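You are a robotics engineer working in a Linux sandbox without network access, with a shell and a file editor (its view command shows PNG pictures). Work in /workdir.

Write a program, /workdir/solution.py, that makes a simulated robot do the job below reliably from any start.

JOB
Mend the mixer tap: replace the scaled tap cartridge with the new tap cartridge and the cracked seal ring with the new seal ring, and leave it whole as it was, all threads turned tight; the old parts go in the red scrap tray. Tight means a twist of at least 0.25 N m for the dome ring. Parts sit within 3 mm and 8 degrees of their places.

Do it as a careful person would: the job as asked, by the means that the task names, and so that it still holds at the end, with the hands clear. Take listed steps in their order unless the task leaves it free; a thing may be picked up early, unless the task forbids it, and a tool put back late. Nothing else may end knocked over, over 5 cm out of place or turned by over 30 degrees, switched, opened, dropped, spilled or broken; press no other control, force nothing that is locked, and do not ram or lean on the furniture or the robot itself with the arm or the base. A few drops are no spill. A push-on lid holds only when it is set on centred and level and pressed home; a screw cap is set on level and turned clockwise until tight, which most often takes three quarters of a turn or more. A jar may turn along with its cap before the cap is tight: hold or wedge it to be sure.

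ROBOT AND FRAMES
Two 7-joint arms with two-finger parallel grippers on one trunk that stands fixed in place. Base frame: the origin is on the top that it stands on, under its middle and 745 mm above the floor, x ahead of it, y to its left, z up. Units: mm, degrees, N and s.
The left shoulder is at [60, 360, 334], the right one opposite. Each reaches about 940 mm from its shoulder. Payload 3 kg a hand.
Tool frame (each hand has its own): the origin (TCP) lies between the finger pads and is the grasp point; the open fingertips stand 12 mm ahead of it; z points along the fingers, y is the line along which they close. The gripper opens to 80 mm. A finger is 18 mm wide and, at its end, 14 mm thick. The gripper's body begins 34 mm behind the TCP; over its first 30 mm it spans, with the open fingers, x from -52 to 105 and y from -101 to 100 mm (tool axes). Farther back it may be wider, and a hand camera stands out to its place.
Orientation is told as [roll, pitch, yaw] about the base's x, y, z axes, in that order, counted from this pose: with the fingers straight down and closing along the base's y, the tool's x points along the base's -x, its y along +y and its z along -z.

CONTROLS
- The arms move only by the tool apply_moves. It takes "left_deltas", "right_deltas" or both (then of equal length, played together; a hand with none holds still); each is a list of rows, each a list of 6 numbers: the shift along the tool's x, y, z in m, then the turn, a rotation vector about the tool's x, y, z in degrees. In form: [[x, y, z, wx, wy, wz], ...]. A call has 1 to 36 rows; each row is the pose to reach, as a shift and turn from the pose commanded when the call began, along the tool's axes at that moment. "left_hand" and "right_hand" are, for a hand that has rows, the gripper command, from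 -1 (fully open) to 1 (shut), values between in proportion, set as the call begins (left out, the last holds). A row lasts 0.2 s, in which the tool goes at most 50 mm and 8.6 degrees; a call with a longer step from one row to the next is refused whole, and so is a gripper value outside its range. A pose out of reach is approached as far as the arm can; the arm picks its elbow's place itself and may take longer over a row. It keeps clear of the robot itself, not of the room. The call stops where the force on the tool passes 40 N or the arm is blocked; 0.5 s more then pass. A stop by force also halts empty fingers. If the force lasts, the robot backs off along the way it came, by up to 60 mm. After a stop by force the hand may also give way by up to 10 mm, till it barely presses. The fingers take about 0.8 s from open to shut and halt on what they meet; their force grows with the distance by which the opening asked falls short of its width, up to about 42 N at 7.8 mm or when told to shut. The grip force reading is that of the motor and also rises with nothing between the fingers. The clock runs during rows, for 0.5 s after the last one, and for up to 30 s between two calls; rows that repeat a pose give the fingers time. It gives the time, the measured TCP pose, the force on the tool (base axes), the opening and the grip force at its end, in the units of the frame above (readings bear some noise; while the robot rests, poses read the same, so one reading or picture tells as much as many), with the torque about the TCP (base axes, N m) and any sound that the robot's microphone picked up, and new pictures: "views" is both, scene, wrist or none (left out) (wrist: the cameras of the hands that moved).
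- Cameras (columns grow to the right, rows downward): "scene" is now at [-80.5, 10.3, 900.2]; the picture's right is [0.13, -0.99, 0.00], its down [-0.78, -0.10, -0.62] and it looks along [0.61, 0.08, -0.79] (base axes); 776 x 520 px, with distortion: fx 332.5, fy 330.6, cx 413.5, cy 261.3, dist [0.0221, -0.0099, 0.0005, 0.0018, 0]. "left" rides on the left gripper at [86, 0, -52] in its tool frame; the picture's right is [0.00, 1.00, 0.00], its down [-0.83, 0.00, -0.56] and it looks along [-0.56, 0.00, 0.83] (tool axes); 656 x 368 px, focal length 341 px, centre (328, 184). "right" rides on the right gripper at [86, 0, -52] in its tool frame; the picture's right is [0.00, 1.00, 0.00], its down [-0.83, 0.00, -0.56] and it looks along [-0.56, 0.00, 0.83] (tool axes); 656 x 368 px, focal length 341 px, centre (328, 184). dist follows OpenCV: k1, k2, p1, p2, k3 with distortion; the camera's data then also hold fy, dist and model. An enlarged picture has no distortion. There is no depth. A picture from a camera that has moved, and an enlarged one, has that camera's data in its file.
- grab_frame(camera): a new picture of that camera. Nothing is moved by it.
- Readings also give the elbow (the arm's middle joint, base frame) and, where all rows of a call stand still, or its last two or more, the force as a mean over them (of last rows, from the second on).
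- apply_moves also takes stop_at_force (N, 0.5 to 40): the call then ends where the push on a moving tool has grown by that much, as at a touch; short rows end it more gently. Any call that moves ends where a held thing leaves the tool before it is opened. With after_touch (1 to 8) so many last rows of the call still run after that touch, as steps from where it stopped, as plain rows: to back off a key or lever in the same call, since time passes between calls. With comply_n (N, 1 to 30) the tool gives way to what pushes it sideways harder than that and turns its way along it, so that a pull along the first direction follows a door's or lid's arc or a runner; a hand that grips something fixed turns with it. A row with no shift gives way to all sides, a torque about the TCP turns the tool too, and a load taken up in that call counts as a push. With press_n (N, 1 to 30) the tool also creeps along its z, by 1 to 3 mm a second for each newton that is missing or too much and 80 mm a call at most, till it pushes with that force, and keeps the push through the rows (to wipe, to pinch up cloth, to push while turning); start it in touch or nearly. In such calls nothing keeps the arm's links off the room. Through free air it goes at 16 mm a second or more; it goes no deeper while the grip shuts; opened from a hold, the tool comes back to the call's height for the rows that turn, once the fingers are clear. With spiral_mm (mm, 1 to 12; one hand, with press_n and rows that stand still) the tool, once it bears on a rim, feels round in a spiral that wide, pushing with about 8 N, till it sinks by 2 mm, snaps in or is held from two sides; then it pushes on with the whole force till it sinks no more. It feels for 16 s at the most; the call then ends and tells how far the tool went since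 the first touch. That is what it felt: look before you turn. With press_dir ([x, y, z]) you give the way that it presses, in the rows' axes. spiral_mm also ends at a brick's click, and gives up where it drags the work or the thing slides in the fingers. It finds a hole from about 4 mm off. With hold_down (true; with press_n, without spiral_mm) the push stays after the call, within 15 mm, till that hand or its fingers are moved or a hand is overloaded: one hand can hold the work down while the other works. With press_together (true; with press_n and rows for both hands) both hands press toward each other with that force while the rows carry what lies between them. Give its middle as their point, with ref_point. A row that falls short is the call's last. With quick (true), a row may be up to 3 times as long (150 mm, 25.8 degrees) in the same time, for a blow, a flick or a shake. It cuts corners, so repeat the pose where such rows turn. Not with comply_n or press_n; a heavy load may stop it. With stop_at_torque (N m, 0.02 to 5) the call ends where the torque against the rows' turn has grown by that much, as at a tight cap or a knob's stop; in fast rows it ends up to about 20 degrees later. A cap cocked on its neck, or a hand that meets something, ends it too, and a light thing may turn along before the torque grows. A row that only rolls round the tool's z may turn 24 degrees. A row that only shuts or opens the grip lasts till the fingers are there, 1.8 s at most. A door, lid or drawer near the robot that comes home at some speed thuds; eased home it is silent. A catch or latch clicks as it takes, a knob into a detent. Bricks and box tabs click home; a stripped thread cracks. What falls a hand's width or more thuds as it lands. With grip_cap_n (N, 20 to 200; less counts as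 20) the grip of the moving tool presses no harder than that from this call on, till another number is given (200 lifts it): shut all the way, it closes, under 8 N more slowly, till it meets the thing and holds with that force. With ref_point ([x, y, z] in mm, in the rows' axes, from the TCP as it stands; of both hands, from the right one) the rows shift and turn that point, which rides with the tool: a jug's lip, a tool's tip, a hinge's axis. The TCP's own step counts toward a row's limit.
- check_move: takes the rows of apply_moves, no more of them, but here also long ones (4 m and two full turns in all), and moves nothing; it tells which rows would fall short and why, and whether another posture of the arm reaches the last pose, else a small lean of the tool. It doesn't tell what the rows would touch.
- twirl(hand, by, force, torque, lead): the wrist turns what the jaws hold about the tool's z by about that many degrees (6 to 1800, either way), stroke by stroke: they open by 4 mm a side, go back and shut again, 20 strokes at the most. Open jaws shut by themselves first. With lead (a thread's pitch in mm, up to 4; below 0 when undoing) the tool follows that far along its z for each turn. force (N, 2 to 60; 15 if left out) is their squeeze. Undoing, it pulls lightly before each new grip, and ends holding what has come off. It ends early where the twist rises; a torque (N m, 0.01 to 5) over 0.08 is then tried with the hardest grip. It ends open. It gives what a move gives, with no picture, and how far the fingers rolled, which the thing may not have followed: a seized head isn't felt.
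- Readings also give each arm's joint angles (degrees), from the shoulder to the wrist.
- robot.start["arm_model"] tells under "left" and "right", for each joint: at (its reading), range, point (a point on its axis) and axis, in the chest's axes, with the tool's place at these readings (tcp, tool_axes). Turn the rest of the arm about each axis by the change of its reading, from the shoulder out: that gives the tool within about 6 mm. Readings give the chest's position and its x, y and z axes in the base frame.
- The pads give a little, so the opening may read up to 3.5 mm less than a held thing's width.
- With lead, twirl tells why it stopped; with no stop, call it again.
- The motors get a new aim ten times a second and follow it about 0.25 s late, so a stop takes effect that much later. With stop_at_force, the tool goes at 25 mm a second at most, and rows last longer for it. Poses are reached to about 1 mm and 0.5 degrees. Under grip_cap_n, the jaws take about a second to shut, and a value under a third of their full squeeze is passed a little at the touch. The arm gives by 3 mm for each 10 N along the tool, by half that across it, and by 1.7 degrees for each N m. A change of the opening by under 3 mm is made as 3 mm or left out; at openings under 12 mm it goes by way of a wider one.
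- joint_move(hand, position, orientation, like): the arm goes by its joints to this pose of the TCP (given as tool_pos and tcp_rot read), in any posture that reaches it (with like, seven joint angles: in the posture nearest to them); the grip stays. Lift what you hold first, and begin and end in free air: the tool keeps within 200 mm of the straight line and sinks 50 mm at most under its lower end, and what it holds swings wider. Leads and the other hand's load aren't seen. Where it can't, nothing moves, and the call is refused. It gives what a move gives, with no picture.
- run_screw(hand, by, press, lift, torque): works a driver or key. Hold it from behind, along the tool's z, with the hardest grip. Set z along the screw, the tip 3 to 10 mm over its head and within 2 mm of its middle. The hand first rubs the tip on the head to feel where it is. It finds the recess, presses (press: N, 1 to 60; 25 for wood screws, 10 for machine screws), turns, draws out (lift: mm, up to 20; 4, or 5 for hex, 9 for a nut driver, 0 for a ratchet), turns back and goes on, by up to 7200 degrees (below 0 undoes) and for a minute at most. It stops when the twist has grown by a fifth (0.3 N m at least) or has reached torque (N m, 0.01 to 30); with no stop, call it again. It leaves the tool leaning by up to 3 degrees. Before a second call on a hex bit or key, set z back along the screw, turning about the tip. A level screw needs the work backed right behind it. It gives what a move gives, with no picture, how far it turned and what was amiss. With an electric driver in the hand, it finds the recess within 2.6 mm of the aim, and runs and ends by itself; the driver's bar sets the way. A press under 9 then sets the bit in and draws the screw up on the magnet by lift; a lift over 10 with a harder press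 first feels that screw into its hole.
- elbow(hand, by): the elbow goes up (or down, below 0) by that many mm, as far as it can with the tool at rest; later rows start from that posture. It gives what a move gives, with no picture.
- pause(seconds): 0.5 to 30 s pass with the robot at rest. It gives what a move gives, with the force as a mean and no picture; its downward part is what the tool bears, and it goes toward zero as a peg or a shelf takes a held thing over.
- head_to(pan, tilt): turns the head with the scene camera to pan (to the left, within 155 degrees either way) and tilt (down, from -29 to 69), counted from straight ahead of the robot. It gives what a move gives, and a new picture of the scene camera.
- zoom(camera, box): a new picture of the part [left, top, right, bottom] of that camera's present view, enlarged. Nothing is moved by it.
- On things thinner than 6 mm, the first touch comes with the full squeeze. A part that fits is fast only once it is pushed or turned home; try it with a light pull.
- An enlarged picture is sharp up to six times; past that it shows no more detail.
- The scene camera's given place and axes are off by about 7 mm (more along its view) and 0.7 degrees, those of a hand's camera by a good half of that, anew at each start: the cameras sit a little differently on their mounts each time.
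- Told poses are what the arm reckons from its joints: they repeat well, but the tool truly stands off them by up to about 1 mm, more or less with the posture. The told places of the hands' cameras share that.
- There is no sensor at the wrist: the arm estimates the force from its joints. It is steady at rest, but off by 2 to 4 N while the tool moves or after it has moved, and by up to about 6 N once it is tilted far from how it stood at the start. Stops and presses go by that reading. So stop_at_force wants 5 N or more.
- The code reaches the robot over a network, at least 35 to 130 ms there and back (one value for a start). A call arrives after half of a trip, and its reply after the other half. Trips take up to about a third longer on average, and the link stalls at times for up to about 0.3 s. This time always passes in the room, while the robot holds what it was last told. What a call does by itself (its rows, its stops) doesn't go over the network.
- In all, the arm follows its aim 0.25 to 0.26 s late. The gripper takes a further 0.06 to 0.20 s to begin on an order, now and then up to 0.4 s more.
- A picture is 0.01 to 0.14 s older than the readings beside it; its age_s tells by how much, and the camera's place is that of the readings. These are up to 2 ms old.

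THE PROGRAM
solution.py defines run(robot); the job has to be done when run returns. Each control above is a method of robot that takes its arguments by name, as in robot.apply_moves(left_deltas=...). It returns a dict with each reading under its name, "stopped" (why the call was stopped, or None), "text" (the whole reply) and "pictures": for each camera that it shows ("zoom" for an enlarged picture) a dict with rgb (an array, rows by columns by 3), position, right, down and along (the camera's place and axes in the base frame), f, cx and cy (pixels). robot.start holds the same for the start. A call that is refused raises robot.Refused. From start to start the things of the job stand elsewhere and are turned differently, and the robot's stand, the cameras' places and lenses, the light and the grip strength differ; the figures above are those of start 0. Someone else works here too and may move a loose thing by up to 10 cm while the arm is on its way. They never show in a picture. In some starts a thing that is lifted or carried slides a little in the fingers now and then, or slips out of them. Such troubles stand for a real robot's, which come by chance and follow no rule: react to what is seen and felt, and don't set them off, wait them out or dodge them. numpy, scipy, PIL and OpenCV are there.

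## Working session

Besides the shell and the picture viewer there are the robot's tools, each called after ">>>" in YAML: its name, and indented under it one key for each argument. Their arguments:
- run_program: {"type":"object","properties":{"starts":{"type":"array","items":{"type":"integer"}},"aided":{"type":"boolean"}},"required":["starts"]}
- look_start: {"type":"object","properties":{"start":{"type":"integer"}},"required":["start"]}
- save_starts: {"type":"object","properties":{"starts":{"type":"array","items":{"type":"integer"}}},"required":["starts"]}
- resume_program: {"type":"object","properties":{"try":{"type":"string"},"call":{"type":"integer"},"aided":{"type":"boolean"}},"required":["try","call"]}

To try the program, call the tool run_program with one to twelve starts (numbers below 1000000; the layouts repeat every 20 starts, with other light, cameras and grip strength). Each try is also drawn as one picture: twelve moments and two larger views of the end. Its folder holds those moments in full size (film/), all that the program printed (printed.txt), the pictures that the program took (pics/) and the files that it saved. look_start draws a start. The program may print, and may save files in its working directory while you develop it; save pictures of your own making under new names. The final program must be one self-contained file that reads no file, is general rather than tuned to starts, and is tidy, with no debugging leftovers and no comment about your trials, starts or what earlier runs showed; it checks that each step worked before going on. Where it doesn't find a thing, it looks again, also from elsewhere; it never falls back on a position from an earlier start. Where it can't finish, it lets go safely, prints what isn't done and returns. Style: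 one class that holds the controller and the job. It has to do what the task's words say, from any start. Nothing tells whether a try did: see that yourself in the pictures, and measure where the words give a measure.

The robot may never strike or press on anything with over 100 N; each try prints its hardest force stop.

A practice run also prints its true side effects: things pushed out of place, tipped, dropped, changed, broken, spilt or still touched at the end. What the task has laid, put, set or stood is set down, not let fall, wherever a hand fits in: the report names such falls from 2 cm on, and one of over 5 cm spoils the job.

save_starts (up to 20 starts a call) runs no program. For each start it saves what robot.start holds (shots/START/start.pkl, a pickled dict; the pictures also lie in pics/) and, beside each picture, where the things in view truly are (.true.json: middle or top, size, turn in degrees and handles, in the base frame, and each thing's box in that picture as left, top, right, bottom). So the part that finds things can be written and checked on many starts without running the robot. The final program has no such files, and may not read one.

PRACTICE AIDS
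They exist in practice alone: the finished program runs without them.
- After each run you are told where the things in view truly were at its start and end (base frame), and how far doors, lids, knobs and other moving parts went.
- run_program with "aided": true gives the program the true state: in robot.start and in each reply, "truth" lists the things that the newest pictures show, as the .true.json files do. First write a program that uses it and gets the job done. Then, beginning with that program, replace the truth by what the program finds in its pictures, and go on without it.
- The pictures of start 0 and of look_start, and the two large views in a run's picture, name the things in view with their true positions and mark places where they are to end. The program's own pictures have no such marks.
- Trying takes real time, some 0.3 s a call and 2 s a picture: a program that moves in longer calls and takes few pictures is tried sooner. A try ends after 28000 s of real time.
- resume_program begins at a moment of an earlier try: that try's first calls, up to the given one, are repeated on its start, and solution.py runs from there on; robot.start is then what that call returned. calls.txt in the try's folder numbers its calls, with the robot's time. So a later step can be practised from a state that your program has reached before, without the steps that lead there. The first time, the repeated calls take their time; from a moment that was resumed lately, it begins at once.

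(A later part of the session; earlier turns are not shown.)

```bash
cd /workdir; ls; wc -l src/*.py; cat mk.sh; cat src/a_geometry.py
```

```text
dev
m_scene.png
mk.sh
pics
runs
shots
solution.py
src
start0
v.png
v2.png
  141 src/a_geometry.py
  194 src/b_vision.py
  210 src/c_shapes.py
  930 src/d_job.py
 1475 total
#!/bin/bash
cd /workdir
if [ "$1" = final ]; then cat src/*.py > solution.py; else cat src/*.py dev/wrap.py "$@" > solution.py; fi
python3 -c "
import ast;ast.parse(open('solution.py').read())
exec(open('solution.py').read().replace(\"open('dev.txt', 'w')\",'None'))"
from functools import lru_cache
from itertools import product
from types import SimpleNamespace

import cv2
import numpy as np
from scipy.ndimage import map_coordinates, maximum_filter
from scipy.spatial import ConvexHull
from scipy.spatial.transform import Rotation

UP = np.array([0.0, 0.0, 1.0])


# ---------------------------------------------------------------- frames

def turn(axis, degrees):
    return Rotation.from_euler(axis, degrees, degrees=True).as_matrix()


def frame(position=(0, 0, 0), yaw=0.0, lean=np.eye(3)):
    """A 4 x 4 pose: leant first, then turned about the vertical."""
    pose = np.eye(4)
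    pose[:3, :3], pose[:3, 3] = turn("z", yaw) @ lean, position
    return pose


def moved(pose, points):
    return np.asarray(points, float) @ pose[:3, :3].T + pose[:3, 3]


def nudged(pose, step):
    """The pose shifted by step[:3] and turned about its origin by the rotation vector step[3:]."""
    out = pose.copy()
    out[:3, :3] = Rotation.from_rotvec(step[3:], degrees=True).as_matrix() @ pose[:3, :3]
    out[:3, 3] += step[:3]
    return out


def bearing(vector):
    return float(np.degrees(np.arctan2(vector[1], vector[0])))


def wrapped(degrees):
    return (degrees + 180.0) % 360.0 - 180.0


def at_height(point, z):
    return np.array([point[0], point[1], z], float)


def raised(pose, rise):
    return frame(rise * UP) @ pose


def tilt(pose):
    """The angle between a pose's z and the vertical."""
    return float(np.degrees(np.arccos(np.clip(pose[2, 2], -1, 1))))


def apart(a, b):
    """The level distance between two points."""
    return float(np.hypot(a[0] - b[0], a[1] - b[1]))


# ---------------------------------------------------------------- shapes

def solid(corners, tone=None, spacing=2.5):
    """A convex solid: its faces, and points along its edges with the two faces that meet there.

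    Its tone is the mix of red, green and blue in which it outshines what lies around it.
    A solid without a tone is not looked for; it only hides things and stands in the way.
    """
    corners = np.asarray(corners, float)
    hull = ConvexHull(corners)
    normals, rows = hull.equations[:, :3], []
    for face, (ends, others) in enumerate(zip(hull.simplices, hull.neighbors)):
        for k, other in enumerate(others):
            if other > face and normals[face] @ normals[other] < 0.99999:
                start, span = corners[ends[k - 1]], corners[ends[k - 2]] - corners[ends[k - 1]]
                length = np.linalg.norm(span)
                count = max(1, round(length / spacing))
                rows += [[start + span * (i + 0.5) / count, span / length, normals[face], normals[other]]
                         for i in range(count)]
    points, tangents, first, second = np.array(rows).transpose(1, 0, 2)
    return SimpleNamespace(planes=np.unique(hull.equations.round(6), axis=0), corners=corners, tone=tone,
                           points=points, tangents=tangents, first=first, second=second, hollow=False)


def box(xs, ys, zs, tone=None, spacing=2.5):
    return solid([(x, y, z) for x in xs for y in ys for z in zs], tone, spacing)


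def lathe(profile, tone=None, centre=(0, 0), sides=40):
    """A round solid from (radius, height) pairs."""
    angles = np.arange(sides) * 2 * np.pi / sides
    return solid([(centre[0] + r * np.cos(a), centre[1] + r * np.sin(a), z)
                  for r, z in profile for a in angles], tone)


def bore(radius, depth, tone):
    """A round hole right through a thing."""
    shape = lathe([(radius, 0), (radius, depth)], tone)
    shape.hollow = True
    return shape


def slab(half_x, half_y, radius, z):
    """The corners of a level rectangle with rounded corners."""
    return [(sx * (half_x - radius + radius * np.cos(a)), sy * (half_y - radius + radius * np.sin(a)), z)
            for sx in (-1, 1) for sy in (-1, 1) for a in np.linspace(0, np.pi / 2, 5)]


def bar(half_width, thickness, root, tip, tone):
    """A bar along y; root and tip give y and the height of its top."""
    return solid([(x, y, z - depth) for x in (-half_width, half_width) for y, z in (root, tip)
                  for depth in (0, thickness)], tone)


def corners_of(solids):
    return np.concatenate([shape.corners for shape in solids])


def middle_of(solids):
    """The middle of a thing's main solid."""
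    return solids[0].corners.mean(0)


def placed(solids, pose):
    """The solids as they stand in the room: sample points, their faces and their bounds."""
    for shape in solids:
        points = moved(pose, np.vstack([shape.points, shape.corners, shape.corners.mean(0)]))
        yield SimpleNamespace(points=points, planes=shape.planes @ np.linalg.inv(pose),
                              low=points.min(0), high=points.max(0))


def gap(one, other):
    """How far two placed solids are apart at least; below zero where they overlap."""
    bounds = max((one.low - other.high).max(), (other.low - one.high).max())
    if bounds > 40:
        return bounds
    return min((a.points @ b.planes[:, :3].T + b.planes[:, 3]).max(1).min() for a, b in ((one, other), (other, one)))
```

```bash
cd /workdir; cat src/b_vision.py
```

```text
# ---------------------------------------------------------------- seeing

def project(view, points):
    local = (points - view.pose[:3, 3]) @ view.pose[:3, :3]
    return view.centre + view.f * local[..., :2] / np.maximum(local[..., 2:], 1.0)


def make_view(picture, mount=None):
    """A picture with its camera's pose, put right by the camera's measured mounting error."""
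    told = np.eye(4)
    told[:3] = np.column_stack([picture[key] for key in ("right", "down", "along", "position")])
    rgb = picture["rgb"].astype(np.float32)
    return SimpleNamespace(rgb=cv2.GaussianBlur(rgb / rgb.mean(), (0, 0), 0.8), told=told,
                           pose=told if mount is None else told @ mount, f=picture["f"],
                           centre=np.array([picture["cx"], picture["cy"]]) - 0.5, leeway=1.0, screens=[], maps={})


def hidden(points, eye, solids, pose):
    """Tells which of the points these solids hide from the eye."""
    back = np.linalg.inv(pose)
    points, eye = moved(back, points), moved(back, eye)
    result = np.zeros(len(points), bool)
    for shape in solids:
        near = points @ shape.planes[:, :3].T + shape.planes[:, 3] + 0.3
        far = shape.planes[:, :3] @ eye + shape.planes[:, 3] + 0.3
        share = near / np.where(near == far, 1e-9, near - far)
        enters = np.where(near > 0, np.where(far > 0, 2.0, share), 0.0).max(axis=1)
        leaves = np.where((near <= 0) & (far > 0), share, 1.0).min(axis=1)
        result |= enters < leaves
    return result


def outline(solids, pose, view, clip=True):
    """The edges that the view should show: points in the thing's frame, outward normals, tones."""
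    eye = moved(np.linalg.inv(pose), view.pose[:3, 3])
    found = []
    for shape in solids:
        if shape.tone is None:
            continue
        rays = eye - shape.points
        first, second = (shape.first * rays).sum(1) > 0, (shape.second * rays).sum(1) > 0
        sharp = (shape.first * shape.second).sum(1) < 0.6
        keep = (first == second) & sharp if shape.hollow else first != second
        if not any(shape.tone):
            keep |= first & second & sharp
        outward = np.cross(shape.tangents, rays)
        outward *= np.where((outward * (shape.points - shape.corners.mean(0))).sum(1) < 0, -1, 1)[:, None]
        found.append(np.stack([shape.points, shape.tangents, outward / np.linalg.norm(outward, axis=1)[:, None],
                               np.broadcast_to(shape.tone, rays.shape)], 1)[keep])
    points, tangents, outward, tones = np.concatenate(found).transpose(1, 0, 2)
    world = moved(pose, points)
    pixels = project(view, world)
    along = project(view, moved(pose, points + 0.1 * tangents)) - pixels
    normals = along[:, ::-1] * [1, -1] / (np.linalg.norm(along, axis=1)[:, None] + 1e-9)
    normals *= np.sign(((project(view, moved(pose, points + 0.1 * outward)) - pixels) * normals).sum(1))[:, None]
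    keep = ((pixels > 2) & (pixels < np.array(view.rgb.shape[1::-1]) - 3)).all(1) | (not clip)
    for screen, place in [([] if solids[-1].hollow else solids, pose)] + view.screens:
        keep[keep] = ~hidden(world[keep], view.pose[:3, 3], screen, place)
    return points[keep], normals[keep], tones[keep]


def edge_offsets(view, pixels, normals, tones, reach):
    """How far along each normal the picture's edge lies, and how clear that edge is (0 to 1)."""
    steps = np.arange(-reach - 1, reach + 1.01, 0.5)
    spots = pixels[:, None] + steps[:, None] * normals[:, None]
    colours = np.stack([map_coordinates(view.rgb[..., c], [spots[..., 1], spots[..., 0]], order=1, mode="nearest")
                        for c in range(3)], -1)
    fall = colours[:, :-2] - colours[:, 2:]
    strength = np.where(tones.any(1)[:, None], (fall * tones[:, None]).sum(-1), 0.4 * np.linalg.norm(fall, axis=-1))
    before, here, after = strength[:, :-2], strength[:, 1:-1], strength[:, 2:]
    clear = np.where((here >= before) & (here > after) & (here > 0), here ** 2 / (here ** 2 + 0.025 ** 2), 0)
    best = (clear * np.sqrt(np.abs(here)) * np.exp(-(steps[2:-2] / reach) ** 2)).argmax(1)
    pick = np.arange(len(pixels)), best
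    bend = np.minimum(before[pick] - 2 * here[pick] + after[pick], -1e-9)
    return steps[2:-2][best] + np.clip(0.25 * (before[pick] - after[pick]) / bend, -0.25, 0.25), clear[pick]


def fit(solids, pose, views, slack, reaches=(8, 5, 3, 2, 2), mount_slack=None):
    """Draws a thing's pose onto its edges in the views.

    slack tells how far each of the six pose values is likely to be off. With mount_slack,
    the mounting error that the views' camera has in all of them is fitted too.
    """
    slack = np.r_[slack, np.zeros(6) if mount_slack is None else mount_slack]
    free, values, start = np.flatnonzero(slack), np.zeros(12), [view.pose for view in views]

    def seen(values, outlines):
        placed = nudged(pose, values[:6])
        for view, camera in zip(views, start):
            view.pose = camera @ nudged(np.eye(4), values[6:])
        return [project(view, moved(placed, lines[0])) for view, lines in zip(views, outlines)]

    for reach in reaches:
        outlines = [outline(solids, nudged(pose, values[:6]), view) for view in views]
        normals = np.concatenate([lines[1] for lines in outlines])
        if len(normals) < 12:
            return pose
        pixels = seen(values, outlines)
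        offsets, clear = np.concatenate([edge_offsets(view, spots, *lines[1:], reach) for view, spots, lines
                                         in zip(views, pixels, outlines) if len(spots)], axis=1)
        pull = np.column_stack([((np.concatenate(seen(values + 0.01 * np.eye(12)[k], outlines))
                                  - np.concatenate(pixels)) * normals).sum(1) / 0.01 for k in free])
        step, stiffness = np.zeros(len(free)), 4.0 / slack[free] ** 2
        for spread in np.geomspace(reach, 0.2 * reach, 6):
            weights = clear / (1 + ((offsets - pull @ step) / spread) ** 2) ** 2
            step = np.linalg.solve(pull.T * weights @ pull + np.diag(stiffness),
                                   pull.T * weights @ offsets - stiffness * values[free])
        values[free] += step
        seen(values, outlines)
    return nudged(pose, values[:6])


def edges_found(solids, pose, views):
    """For each point of the expected outlines: how clearly (0 to 1) an edge lies right there."""
    found = [np.zeros(0)]
    for view in views:
        points, normals, tones = outline(solids, pose, view)
        if len(points):
            offsets, clear = edge_offsets(view, project(view, moved(pose, points)), normals, tones, 2 * view.leeway)
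            found.append(clear * (np.abs(offsets) < view.leeway))
    return np.concatenate(found)


def likeness(solids, pose, views):
    """The share of the expected outlines that the views show."""
    found = edges_found(solids, pose, views)
    return found.sum() / (len(found) + 10)


def tint(solids, pose, views, tone):
    """How much the colour just inside the outline of a thing's main solid leans toward a tone."""
    colours = []
    for view in views:
        points, normals, _ = outline(solids[:1], pose, view)
        columns, rows = (project(view, moved(pose, points)) - 1.5 * normals).round().astype(int).T
        colours += list(view.rgb[rows, columns] + 0.01)
    return np.median(np.dot(colours, tone) / np.sum(colours, axis=1)) if colours else 0.0


def edge_map(view, tone):
    """For 16 directions and each pixel: how clear an edge of this tone lies close by."""
    if tone not in view.maps:
        slopes = [cv2.Sobel(view.rgb, -1, dx, 1 - dx) / -8 for dx in (1, 0)]
        layers = []
        for angle in np.arange(16) * np.pi / 8:
            fall, skew = (slopes[0] * np.float32(np.cos(a)) + slopes[1] * np.float32(np.sin(a))
                          for a in (angle, angle + np.pi / 2))
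            fall, skew = (x @ np.float32(tone) if any(tone) else 0.4 * np.linalg.norm(x, axis=-1) for x in (fall, skew))
            strength = np.maximum(fall - np.abs(skew), 0) ** 2
            layers.append(np.pad(cv2.dilate(strength / (strength + 0.025 ** 2), np.ones((5, 5))), 1))
        view.maps[tone] = np.array(layers, np.float16)
    return view.maps[tone]


def on_level(view, pixels, z):
    """Where the rays through these pixels meet the level z."""
    rays = np.dstack([(pixels - view.centre) / view.f, np.ones(pixels.shape[:2])]) @ view.pose[:3, :3].T
    return view.pose[:3, 3] + rays * (z - view.pose[2, 3]) / np.minimum(rays[..., 2:], -1e-3)


def search(solids, rests, view, allowed, count=6):
    """Slides a thing over the picture in each of its resting poses; gives the likeliest poses.

    allowed tells, for an array of places of the thing's middle, which of them to try.
    """
    height, width = view.rgb.shape[:2]
    grid = np.dstack(np.meshgrid(np.arange(2, width, 4.0), np.arange(2, height, 4.0)))
    tiles = [np.s_[row:row + 32, column:column + 32]
             for row in range(0, len(grid), 32) for column in range(0, len(grid[0]), 32)]
    bare = SimpleNamespace(**{**vars(view), "screens": []})
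    found = []
    for rest in rests:
        middle = moved(rest, middle_of(solids))
        places = on_level(view, grid, middle[2])
        tried = allowed(places)
        for tile in tiles:
            shifts = places[tile][tried[tile]] - middle
            if not len(shifts):
                continue
            points, normals, tones = outline(solids, frame(shifts.mean(0)) @ rest, bare, clip=False)
            some = np.linspace(0, len(points) - 1, 70).astype(int)
            pixels = project(view, moved(rest, points[some])[:, None] + shifts).round().astype(int) + 1
            columns, rows = pixels[..., 0].clip(0, width + 1), pixels[..., 1].clip(0, height + 1)
            layers = np.round(np.arctan2(normals[some, 1], normals[some, 0]) * 8 / np.pi).astype(int) % 16
            scores = np.mean([edge_map(view, tuple(tone))[layer, row, column] for tone, layer, row, column
                              in zip(tones[some], layers, rows, columns)], axis=0, dtype=np.float32)
            found += [(scores[k], frame(shifts[k]) @ rest) for k in np.argsort(-scores)[:count]]
    best = []
    for _, pose in sorted(found, key=lambda pair: -pair[0]):
        if len(best) < count and all(np.abs(pose - other)[:3].max(0) @ [40, 0, 40, 1] > 14 for other in best):
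            best.append(pose)
    return best
```

```bash
cd /workdir; cat src/c_shapes.py
```

```text
# ---------------------------------------------------------------- the things of the job
# Each is given in its own frame. The tap and its board share one: the origin lies on the table
# under the tap's axis, x runs along the board and the spout points along -y.

ANY, SHINY, WHITE, DARK = (0, 0, 0), (0.3, 0.3, 0.3), (0.5, 0.2, -0.1), (-0.1, -0.7, 0.6)
RED, GREEN, BLUE = (0.6, -0.4, -0.2), (-0.6, 0.7, -0.3), (-0.5, -0.2, 0.6)
SAGE, WOOD, BRASS, NOT_GREEN = (-0.9, 0.6, 0.1), (0.5, 0.1, -0.6), (0.4, 0.3, -0.7), (0.6, -0.7, 0.3)
INK = (-0.3, -0.3, -0.3)
BOARD_TOP, TRAY_FLOOR, CARTRIDGE_SHOULDER = 12.0, 4.0, 32.2


def panel(corners, proud, tone, spacing):
    """A patch on the leaflet's sloping sheet; its corners are given along the sheet and up from its lower edge."""
    sheet = frame((0, -94, 2), 0, turn("x", 60.8))
    return solid(moved(sheet, [(x, up, z) for x, up in corners for z in (proud - 0.5, proud)]), tone, spacing)


BOARD = [box((-259.8, 259.8), (-139.8, 110), (11.9, 12), SAGE, 6)] + [
    box(np.multiply(xs, sx), np.multiply(ys, sy), (18.1, 18.6), WOOD, 2) for sx in (-1, 1) for sy in (-1, 1)
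    for xs, ys in (((55.6, 62.7), (27.5, 52.7)), ((37.5, 56.5), (45.6, 52.7)))]
BOARD_BULK = [box((-260, 260), (-140, 110), (0, BOARD_TOP), None, 10),
              lathe([(16.3, 12), (16.3, 20)], centre=(205, 50))] + [
    box((37.5 * sx, 62.7 * sx), (27.5 * sy, 52.7 * sy), (12, 18)) for sx in (-1, 1) for sy in (-1, 1)]
TABLE = [box((-900, 900), (-900, 900), (-20, 0), None, 500)]
TAP = [box((-54.9, 54.9), (-44.9, 44.9), (12, 26.9), DARK), lathe([(27.15, 32), (27.15, 32.5)], SHINY),
       lathe([(23.5, 26.9), (23.5, 85)]), lathe([(21, 85), (21, 96)], BRASS),
       bar(11, 13.5, (-20, 67), (-93.4, 73), ANY), lathe([(9, 48), (9, 62)], centre=(0, -84), sides=12)]
LEVER = [lathe([(22.8, 0), (22.8, 16), (20.1, 22)], ANY), bar(8.1, 6.2, (-19, 20.4), (-84.8, 30.7), ANY),
         lathe([(2.15, 24.2), (2.15, 24.7)], RED, (-4.04, -4.07), 16),
         lathe([(2.15, 24.2), (2.15, 24.7)], BLUE, (4.04, -4.07), 16)]
DOME = [lathe([(24.85, 0), (24.85, 16), (23.85, 19), (19.6, 22), (14.6, 24)], ANY),
        lathe([(12.75, 24), (12.75, 24.1)], ANY), lathe([(21.3, -0.1), (21.3, 0)], ANY)]
TRAY = [solid(slab(70.1, 50.1, 11.9, 24) + slab(70.1, 50.1, 11.9, 21) + slab(66.9, 48.5, 11.9, 0), RED, 4)]
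TRAY_BULK = [box((-70, 70), (-50, 50), (0, TRAY_FLOOR))] + [
    box(xs, ys, (0, 24)) for sign in (-1, 1)
    for xs, ys in (((-70, 70), (45 * sign, 50 * sign)), ((65 * sign, 70 * sign), (-50, 50)))]
LEAFLET = [panel([(x, up) for x in (-210, 210) for up in (0, 301)], 0, ANY, 12),
           panel([(x, up) for x in (85, 165) for up in (51, 116)], 0.6, INK, 3),
           panel([(-80, 37), (-4, 15), (25, 52), (25, 62), (-9, 75), (-45, 86), (-58, 80)], 0.6, INK, 3)]
LEAFLET_BULK = [solid([(x, y, z) for x in (-210, 210) for y, z in ((-96, 0), (53, 265), (96, 265), (96, 0))], None, 8)]


def cartridge_shape(body, neck, stem):
    return [lathe([(17.2, 0), (17.2, 32.2)], body), lathe([(12.05, 32.2), (12.05, 49), (11.05, 50)], neck),
            box((-3.95, 3.95), (-3.95, 3.95), (50, 67.6), stem, 1.5),
            box((-2.45, 2.45), (-20.15, -17), (23.1, 31.9), neck, 1)]


def seal_shape(ring, hole):
    return [lathe([(18.4, 0), (18.95, 0.6), (18.95, 5.1), (18.4, 5.7)], ring), bore(12.85, 5.7, hole)]


def resting(solids, yaws, about_x, about_y=0):
    """The poses in which a thing may rest on the level 0: leant about y, then about x, and turned by these yaws."""
    lean = turn("yx", (about_y, about_x))
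    lowest = (solids[0].corners @ lean.T)[:, 2].min()
    return [frame(-lowest * UP, yaw, lean) for yaw in yaws]


def leant_all_round(rise, lean):
    return [frame(rise * UP, yaw, turn("x", lean)) @ frame(yaw=-yaw) for yaw in range(0, 360, 60)]


def tipped(thing, pose):
    """Poses near a level one in which a thing, either way up, leans on an edge."""
    middle = frame(middle_of(thing.looks))
    centre = frame((pose @ middle)[:3, 3])
    poses = [pose] + [pose @ middle @ frame(lean=turn("y", 180)) @ np.linalg.inv(middle)] * bool(thing.under_grips)
    return [centre @ place @ np.linalg.inv(centre) @ level for level in poses for place in leant_all_round(4, 20)]


def make_thing(name, looks, bulk=None, leans=(), hue=(ANY, -1, 1), **facts):
    """leans lists the ways in which the thing may rest: the yaws that are worth trying, and how it leans.

    hue is a tone with the least and the most tint of it that the thing shows.
    """
    rests = [pose for lean in leans for pose in resting(looks, *lean)]
    return SimpleNamespace(name=name, looks=looks, bulk=bulk or looks, rests=rests, hue=hue, pose=None, score=0.0,
                           lost=False, hemmed_in=0, **{"righting_grip": None, "under_grips": [], **facts})


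def grip_way(pose, width, cost=0.0, spare=13.0, give=3.5):
    """A way to hold a thing: the tool's pose in its frame, the opening to come with, the widths when it is held."""
    return SimpleNamespace(pose=pose, opening=width + spare, widths=(width - give, width + 3), cost=cost)


def grips(heights, width, headings, aside=0.0, pitch=0.0, **options):
    """Ways to hold a thing at these heights on its axis, the best first: from its top, or pitched away from there."""
    return [grip_way(tool_pose(0, 0, height, heading, 0, pitch) @ frame((0, aside, 0)), width, 150.0 * rank, **options)
            for rank, height in enumerate(heights) for heading in headings]


def from_above(way, pose):
    """A grip from the side of x, turned about the axis of a thing that lies in this pose till it comes from above."""
    return SimpleNamespace(**{**vars(way), "pose": frame(yaw=bearing(pose[2, :2])) @ way.pose})


def flanks(solids, axes, xs, zs):
    """How far solids reach along y and along -y of some axes, on a grid of x and z."""
    found = np.full((2, len(xs), len(zs)), -99.0)
    for shape in solids:
        nx, ny, nz, offset = (shape.planes @ axes).T
        reach = -(xs[:, None, None] * nx + zs[:, None] * nz + offset) / np.maximum(np.abs(ny), 1e-6)
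        ends = np.array([reach[..., ny >= 0].min(-1), reach[..., ny < 0].min(-1)])
        found = np.where(ends.sum(0) > 0, np.maximum(found, ends), found)
    return found


def pinches(solids, pose):
    """Makeshift ways to hold a thing as it lies: wherever the middles of the pads would be the first to meet it."""
    corners, middle = moved(pose, corners_of(solids)), moved(pose, middle_of(solids))
    for heading, roll, pitch in product(range(0, 360, 10), (0, -12, 12), (0, -18, 18, -36, 36)):
        tool = tool_pose(*middle, heading, roll, pitch)
        axes, (x, _, z) = np.linalg.inv(pose) @ tool, moved(np.linalg.inv(tool), corners).T
        xs, zs = np.arange(x.min() - 4, x.max() + 4, 2), z.min() + np.arange(-7, 52, 2)
        sides = flanks(solids, axes, xs, zs)
        core = maximum_filter(sides, (1, 7, 7), origin=(0, 0, -1))
        slope = (np.maximum.accumulate(maximum_filter(sides, (1, 11, 13)), axis=2) - core).max(0)
        widths = core.sum(0)
        for i, j in np.argwhere(((slope < 1.9) & (widths > 7) & (widths < 69))[::2, :-6]) * [2, 1]:
            shift = frame((xs[i], (core[0, i, j] - core[1, i, j]) / 2, zs[j]))
            cost = 200 * slope[i, j] + 8 * np.linalg.norm(shift[:3, 3]) + 12 * abs(roll) + 6 * abs(pitch)
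            if (tool @ shift)[2, 3] > corners[:, 2].min() + 11:
                yield grip_way(axes @ shift, widths[i, j], cost, spare=10.0, give=0.6 * widths[i, j])


# ---------------------------------------------------------------- the arms

DOWN, ALL_SIDES = np.diag([-1.0, 1.0, -1.0]), (-135, -45, 45, 135)
SHOULDERS = {"left": np.array([60.0, 360.0, 334.0]), "right": np.array([60.0, -360.0, 334.0])}
UPPER_ARM, FOREARM, WRIST_OFFSET, WRIST_BACK = 327.0, 393.0, 88.0, 207.0
PALM = [box((-32, 32), (-102, 102), (-100, -34), None, 8), box((-54, 0), (-18, 18), (-100, -34), None, 8),
        box((30, 108), (-25, 25), (-80, -34), None, 8), lathe([(60, -270), (60, -100)], sides=8)]
SLEEVE = [lathe([(70, -60), (70, FOREARM)], sides=8)]


@lru_cache(maxsize=None)
def finger_shape(opening):
    return [box((-10, 10), (side * opening / 2, side * (opening / 2 + thickness)), zs, None, 4)
            for side in (-1, 1) for thickness, zs in ((15, (-10, 10)), (27, (-34, -10)))]


def tool_pose(x, y, z, heading, roll=0.0, pitch=0.0):
    """Heading 0 has the fingers closing along y and the camera toward -x; pitch raises the camera."""
    return frame((x, y, z), heading, Rotation.from_rotvec([roll, pitch, 0], degrees=True).as_matrix() @ DOWN)


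def other_hand(hand):
    return "left" if hand == "right" else "right"


def middle_heading(hand, point):
    """The heading that has the wrist in the middle of its range."""
    return bearing(point - SHOULDERS[hand]) + (45 if hand == "right" else -45)


def posture(hand, pose):
    """The six values of tool_pose, with the heading counted as the wrist has to turn."""
    attitude, middle = pose[:3, :3] @ DOWN, middle_heading(hand, pose[:3, 3])
    heading = middle + wrapped(2 * bearing(Rotation.from_matrix(attitude).as_quat()[:1:-1]) - middle)
    lean = Rotation.from_matrix(turn("z", -heading) @ attitude).as_rotvec(degrees=True)
    return np.r_[pose[:3, 3], heading, lean[:2]]


def between(hand, start, goal, step):
    """Tool poses from start to goal, no further apart than step and than the wrist may turn in a row."""
    here, there = posture(hand, start), posture(hand, goal)
    count = int(max(np.linalg.norm((there - here)[:3]) / step, np.linalg.norm((there - here)[3:]) / 7.5)) + 1
    return [tool_pose(*values) for values in np.linspace(here, there, count + 1)[1:]]


def meeting_pose(hand):
    """Where a hand points at the other one, to hand something over."""
    point = np.array([480.0, 0.0, 370.0])
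    swing = frame(point, 0, turn("x", 90 if hand == "right" else -90))
    return swing @ tool_pose(0, 0, 0, middle_heading(hand, point))


def row_to(start, goal):
    step = np.linalg.inv(start) @ goal
    return np.r_[step[:3, 3] / 1000, Rotation.from_matrix(step[:3, :3]).as_rotvec(degrees=True)].tolist()


def after_row(start, row, share=1.0):
    return start @ nudged(np.eye(4), share * np.multiply(row, [1000, 1000, 1000, 1, 1, 1]))


def wrist_place(hand, tool):
    behind = moved(tool, -WRIST_BACK * UP)
    toward = SHOULDERS[hand] + 250 * UP - behind
    toward -= tool[:3, 2] * (toward @ tool[:3, 2])
    return behind + WRIST_OFFSET * toward / np.linalg.norm(toward)


def in_range(hand, tool):
    """Tells whether the arm can stretch or fold and its wrist can turn that far."""
    values, wrist = posture(hand, tool), wrist_place(hand, tool)
    return (abs(values[3] - middle_heading(hand, values[:3])) < 150 and apart(wrist, SHOULDERS[hand]) > 240
            and np.linalg.norm(wrist - SHOULDERS[hand]) < UPPER_ARM + FOREARM)


def forearm_pose(hand, tool):
    """Where the forearm lies, from the wrist along its z to the elbow, with the elbow up."""
    wrist = wrist_place(hand, tool)
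    line = SHOULDERS[hand] - wrist
    span = np.linalg.norm(line)
    bend = np.arccos(np.clip((FOREARM ** 2 + span ** 2 - UPPER_ARM ** 2) / (2 * FOREARM * span), -1, 1))
    return frame(wrist, bearing(line), turn("y", np.degrees(np.arccos(line[2] / span) - bend)))
```

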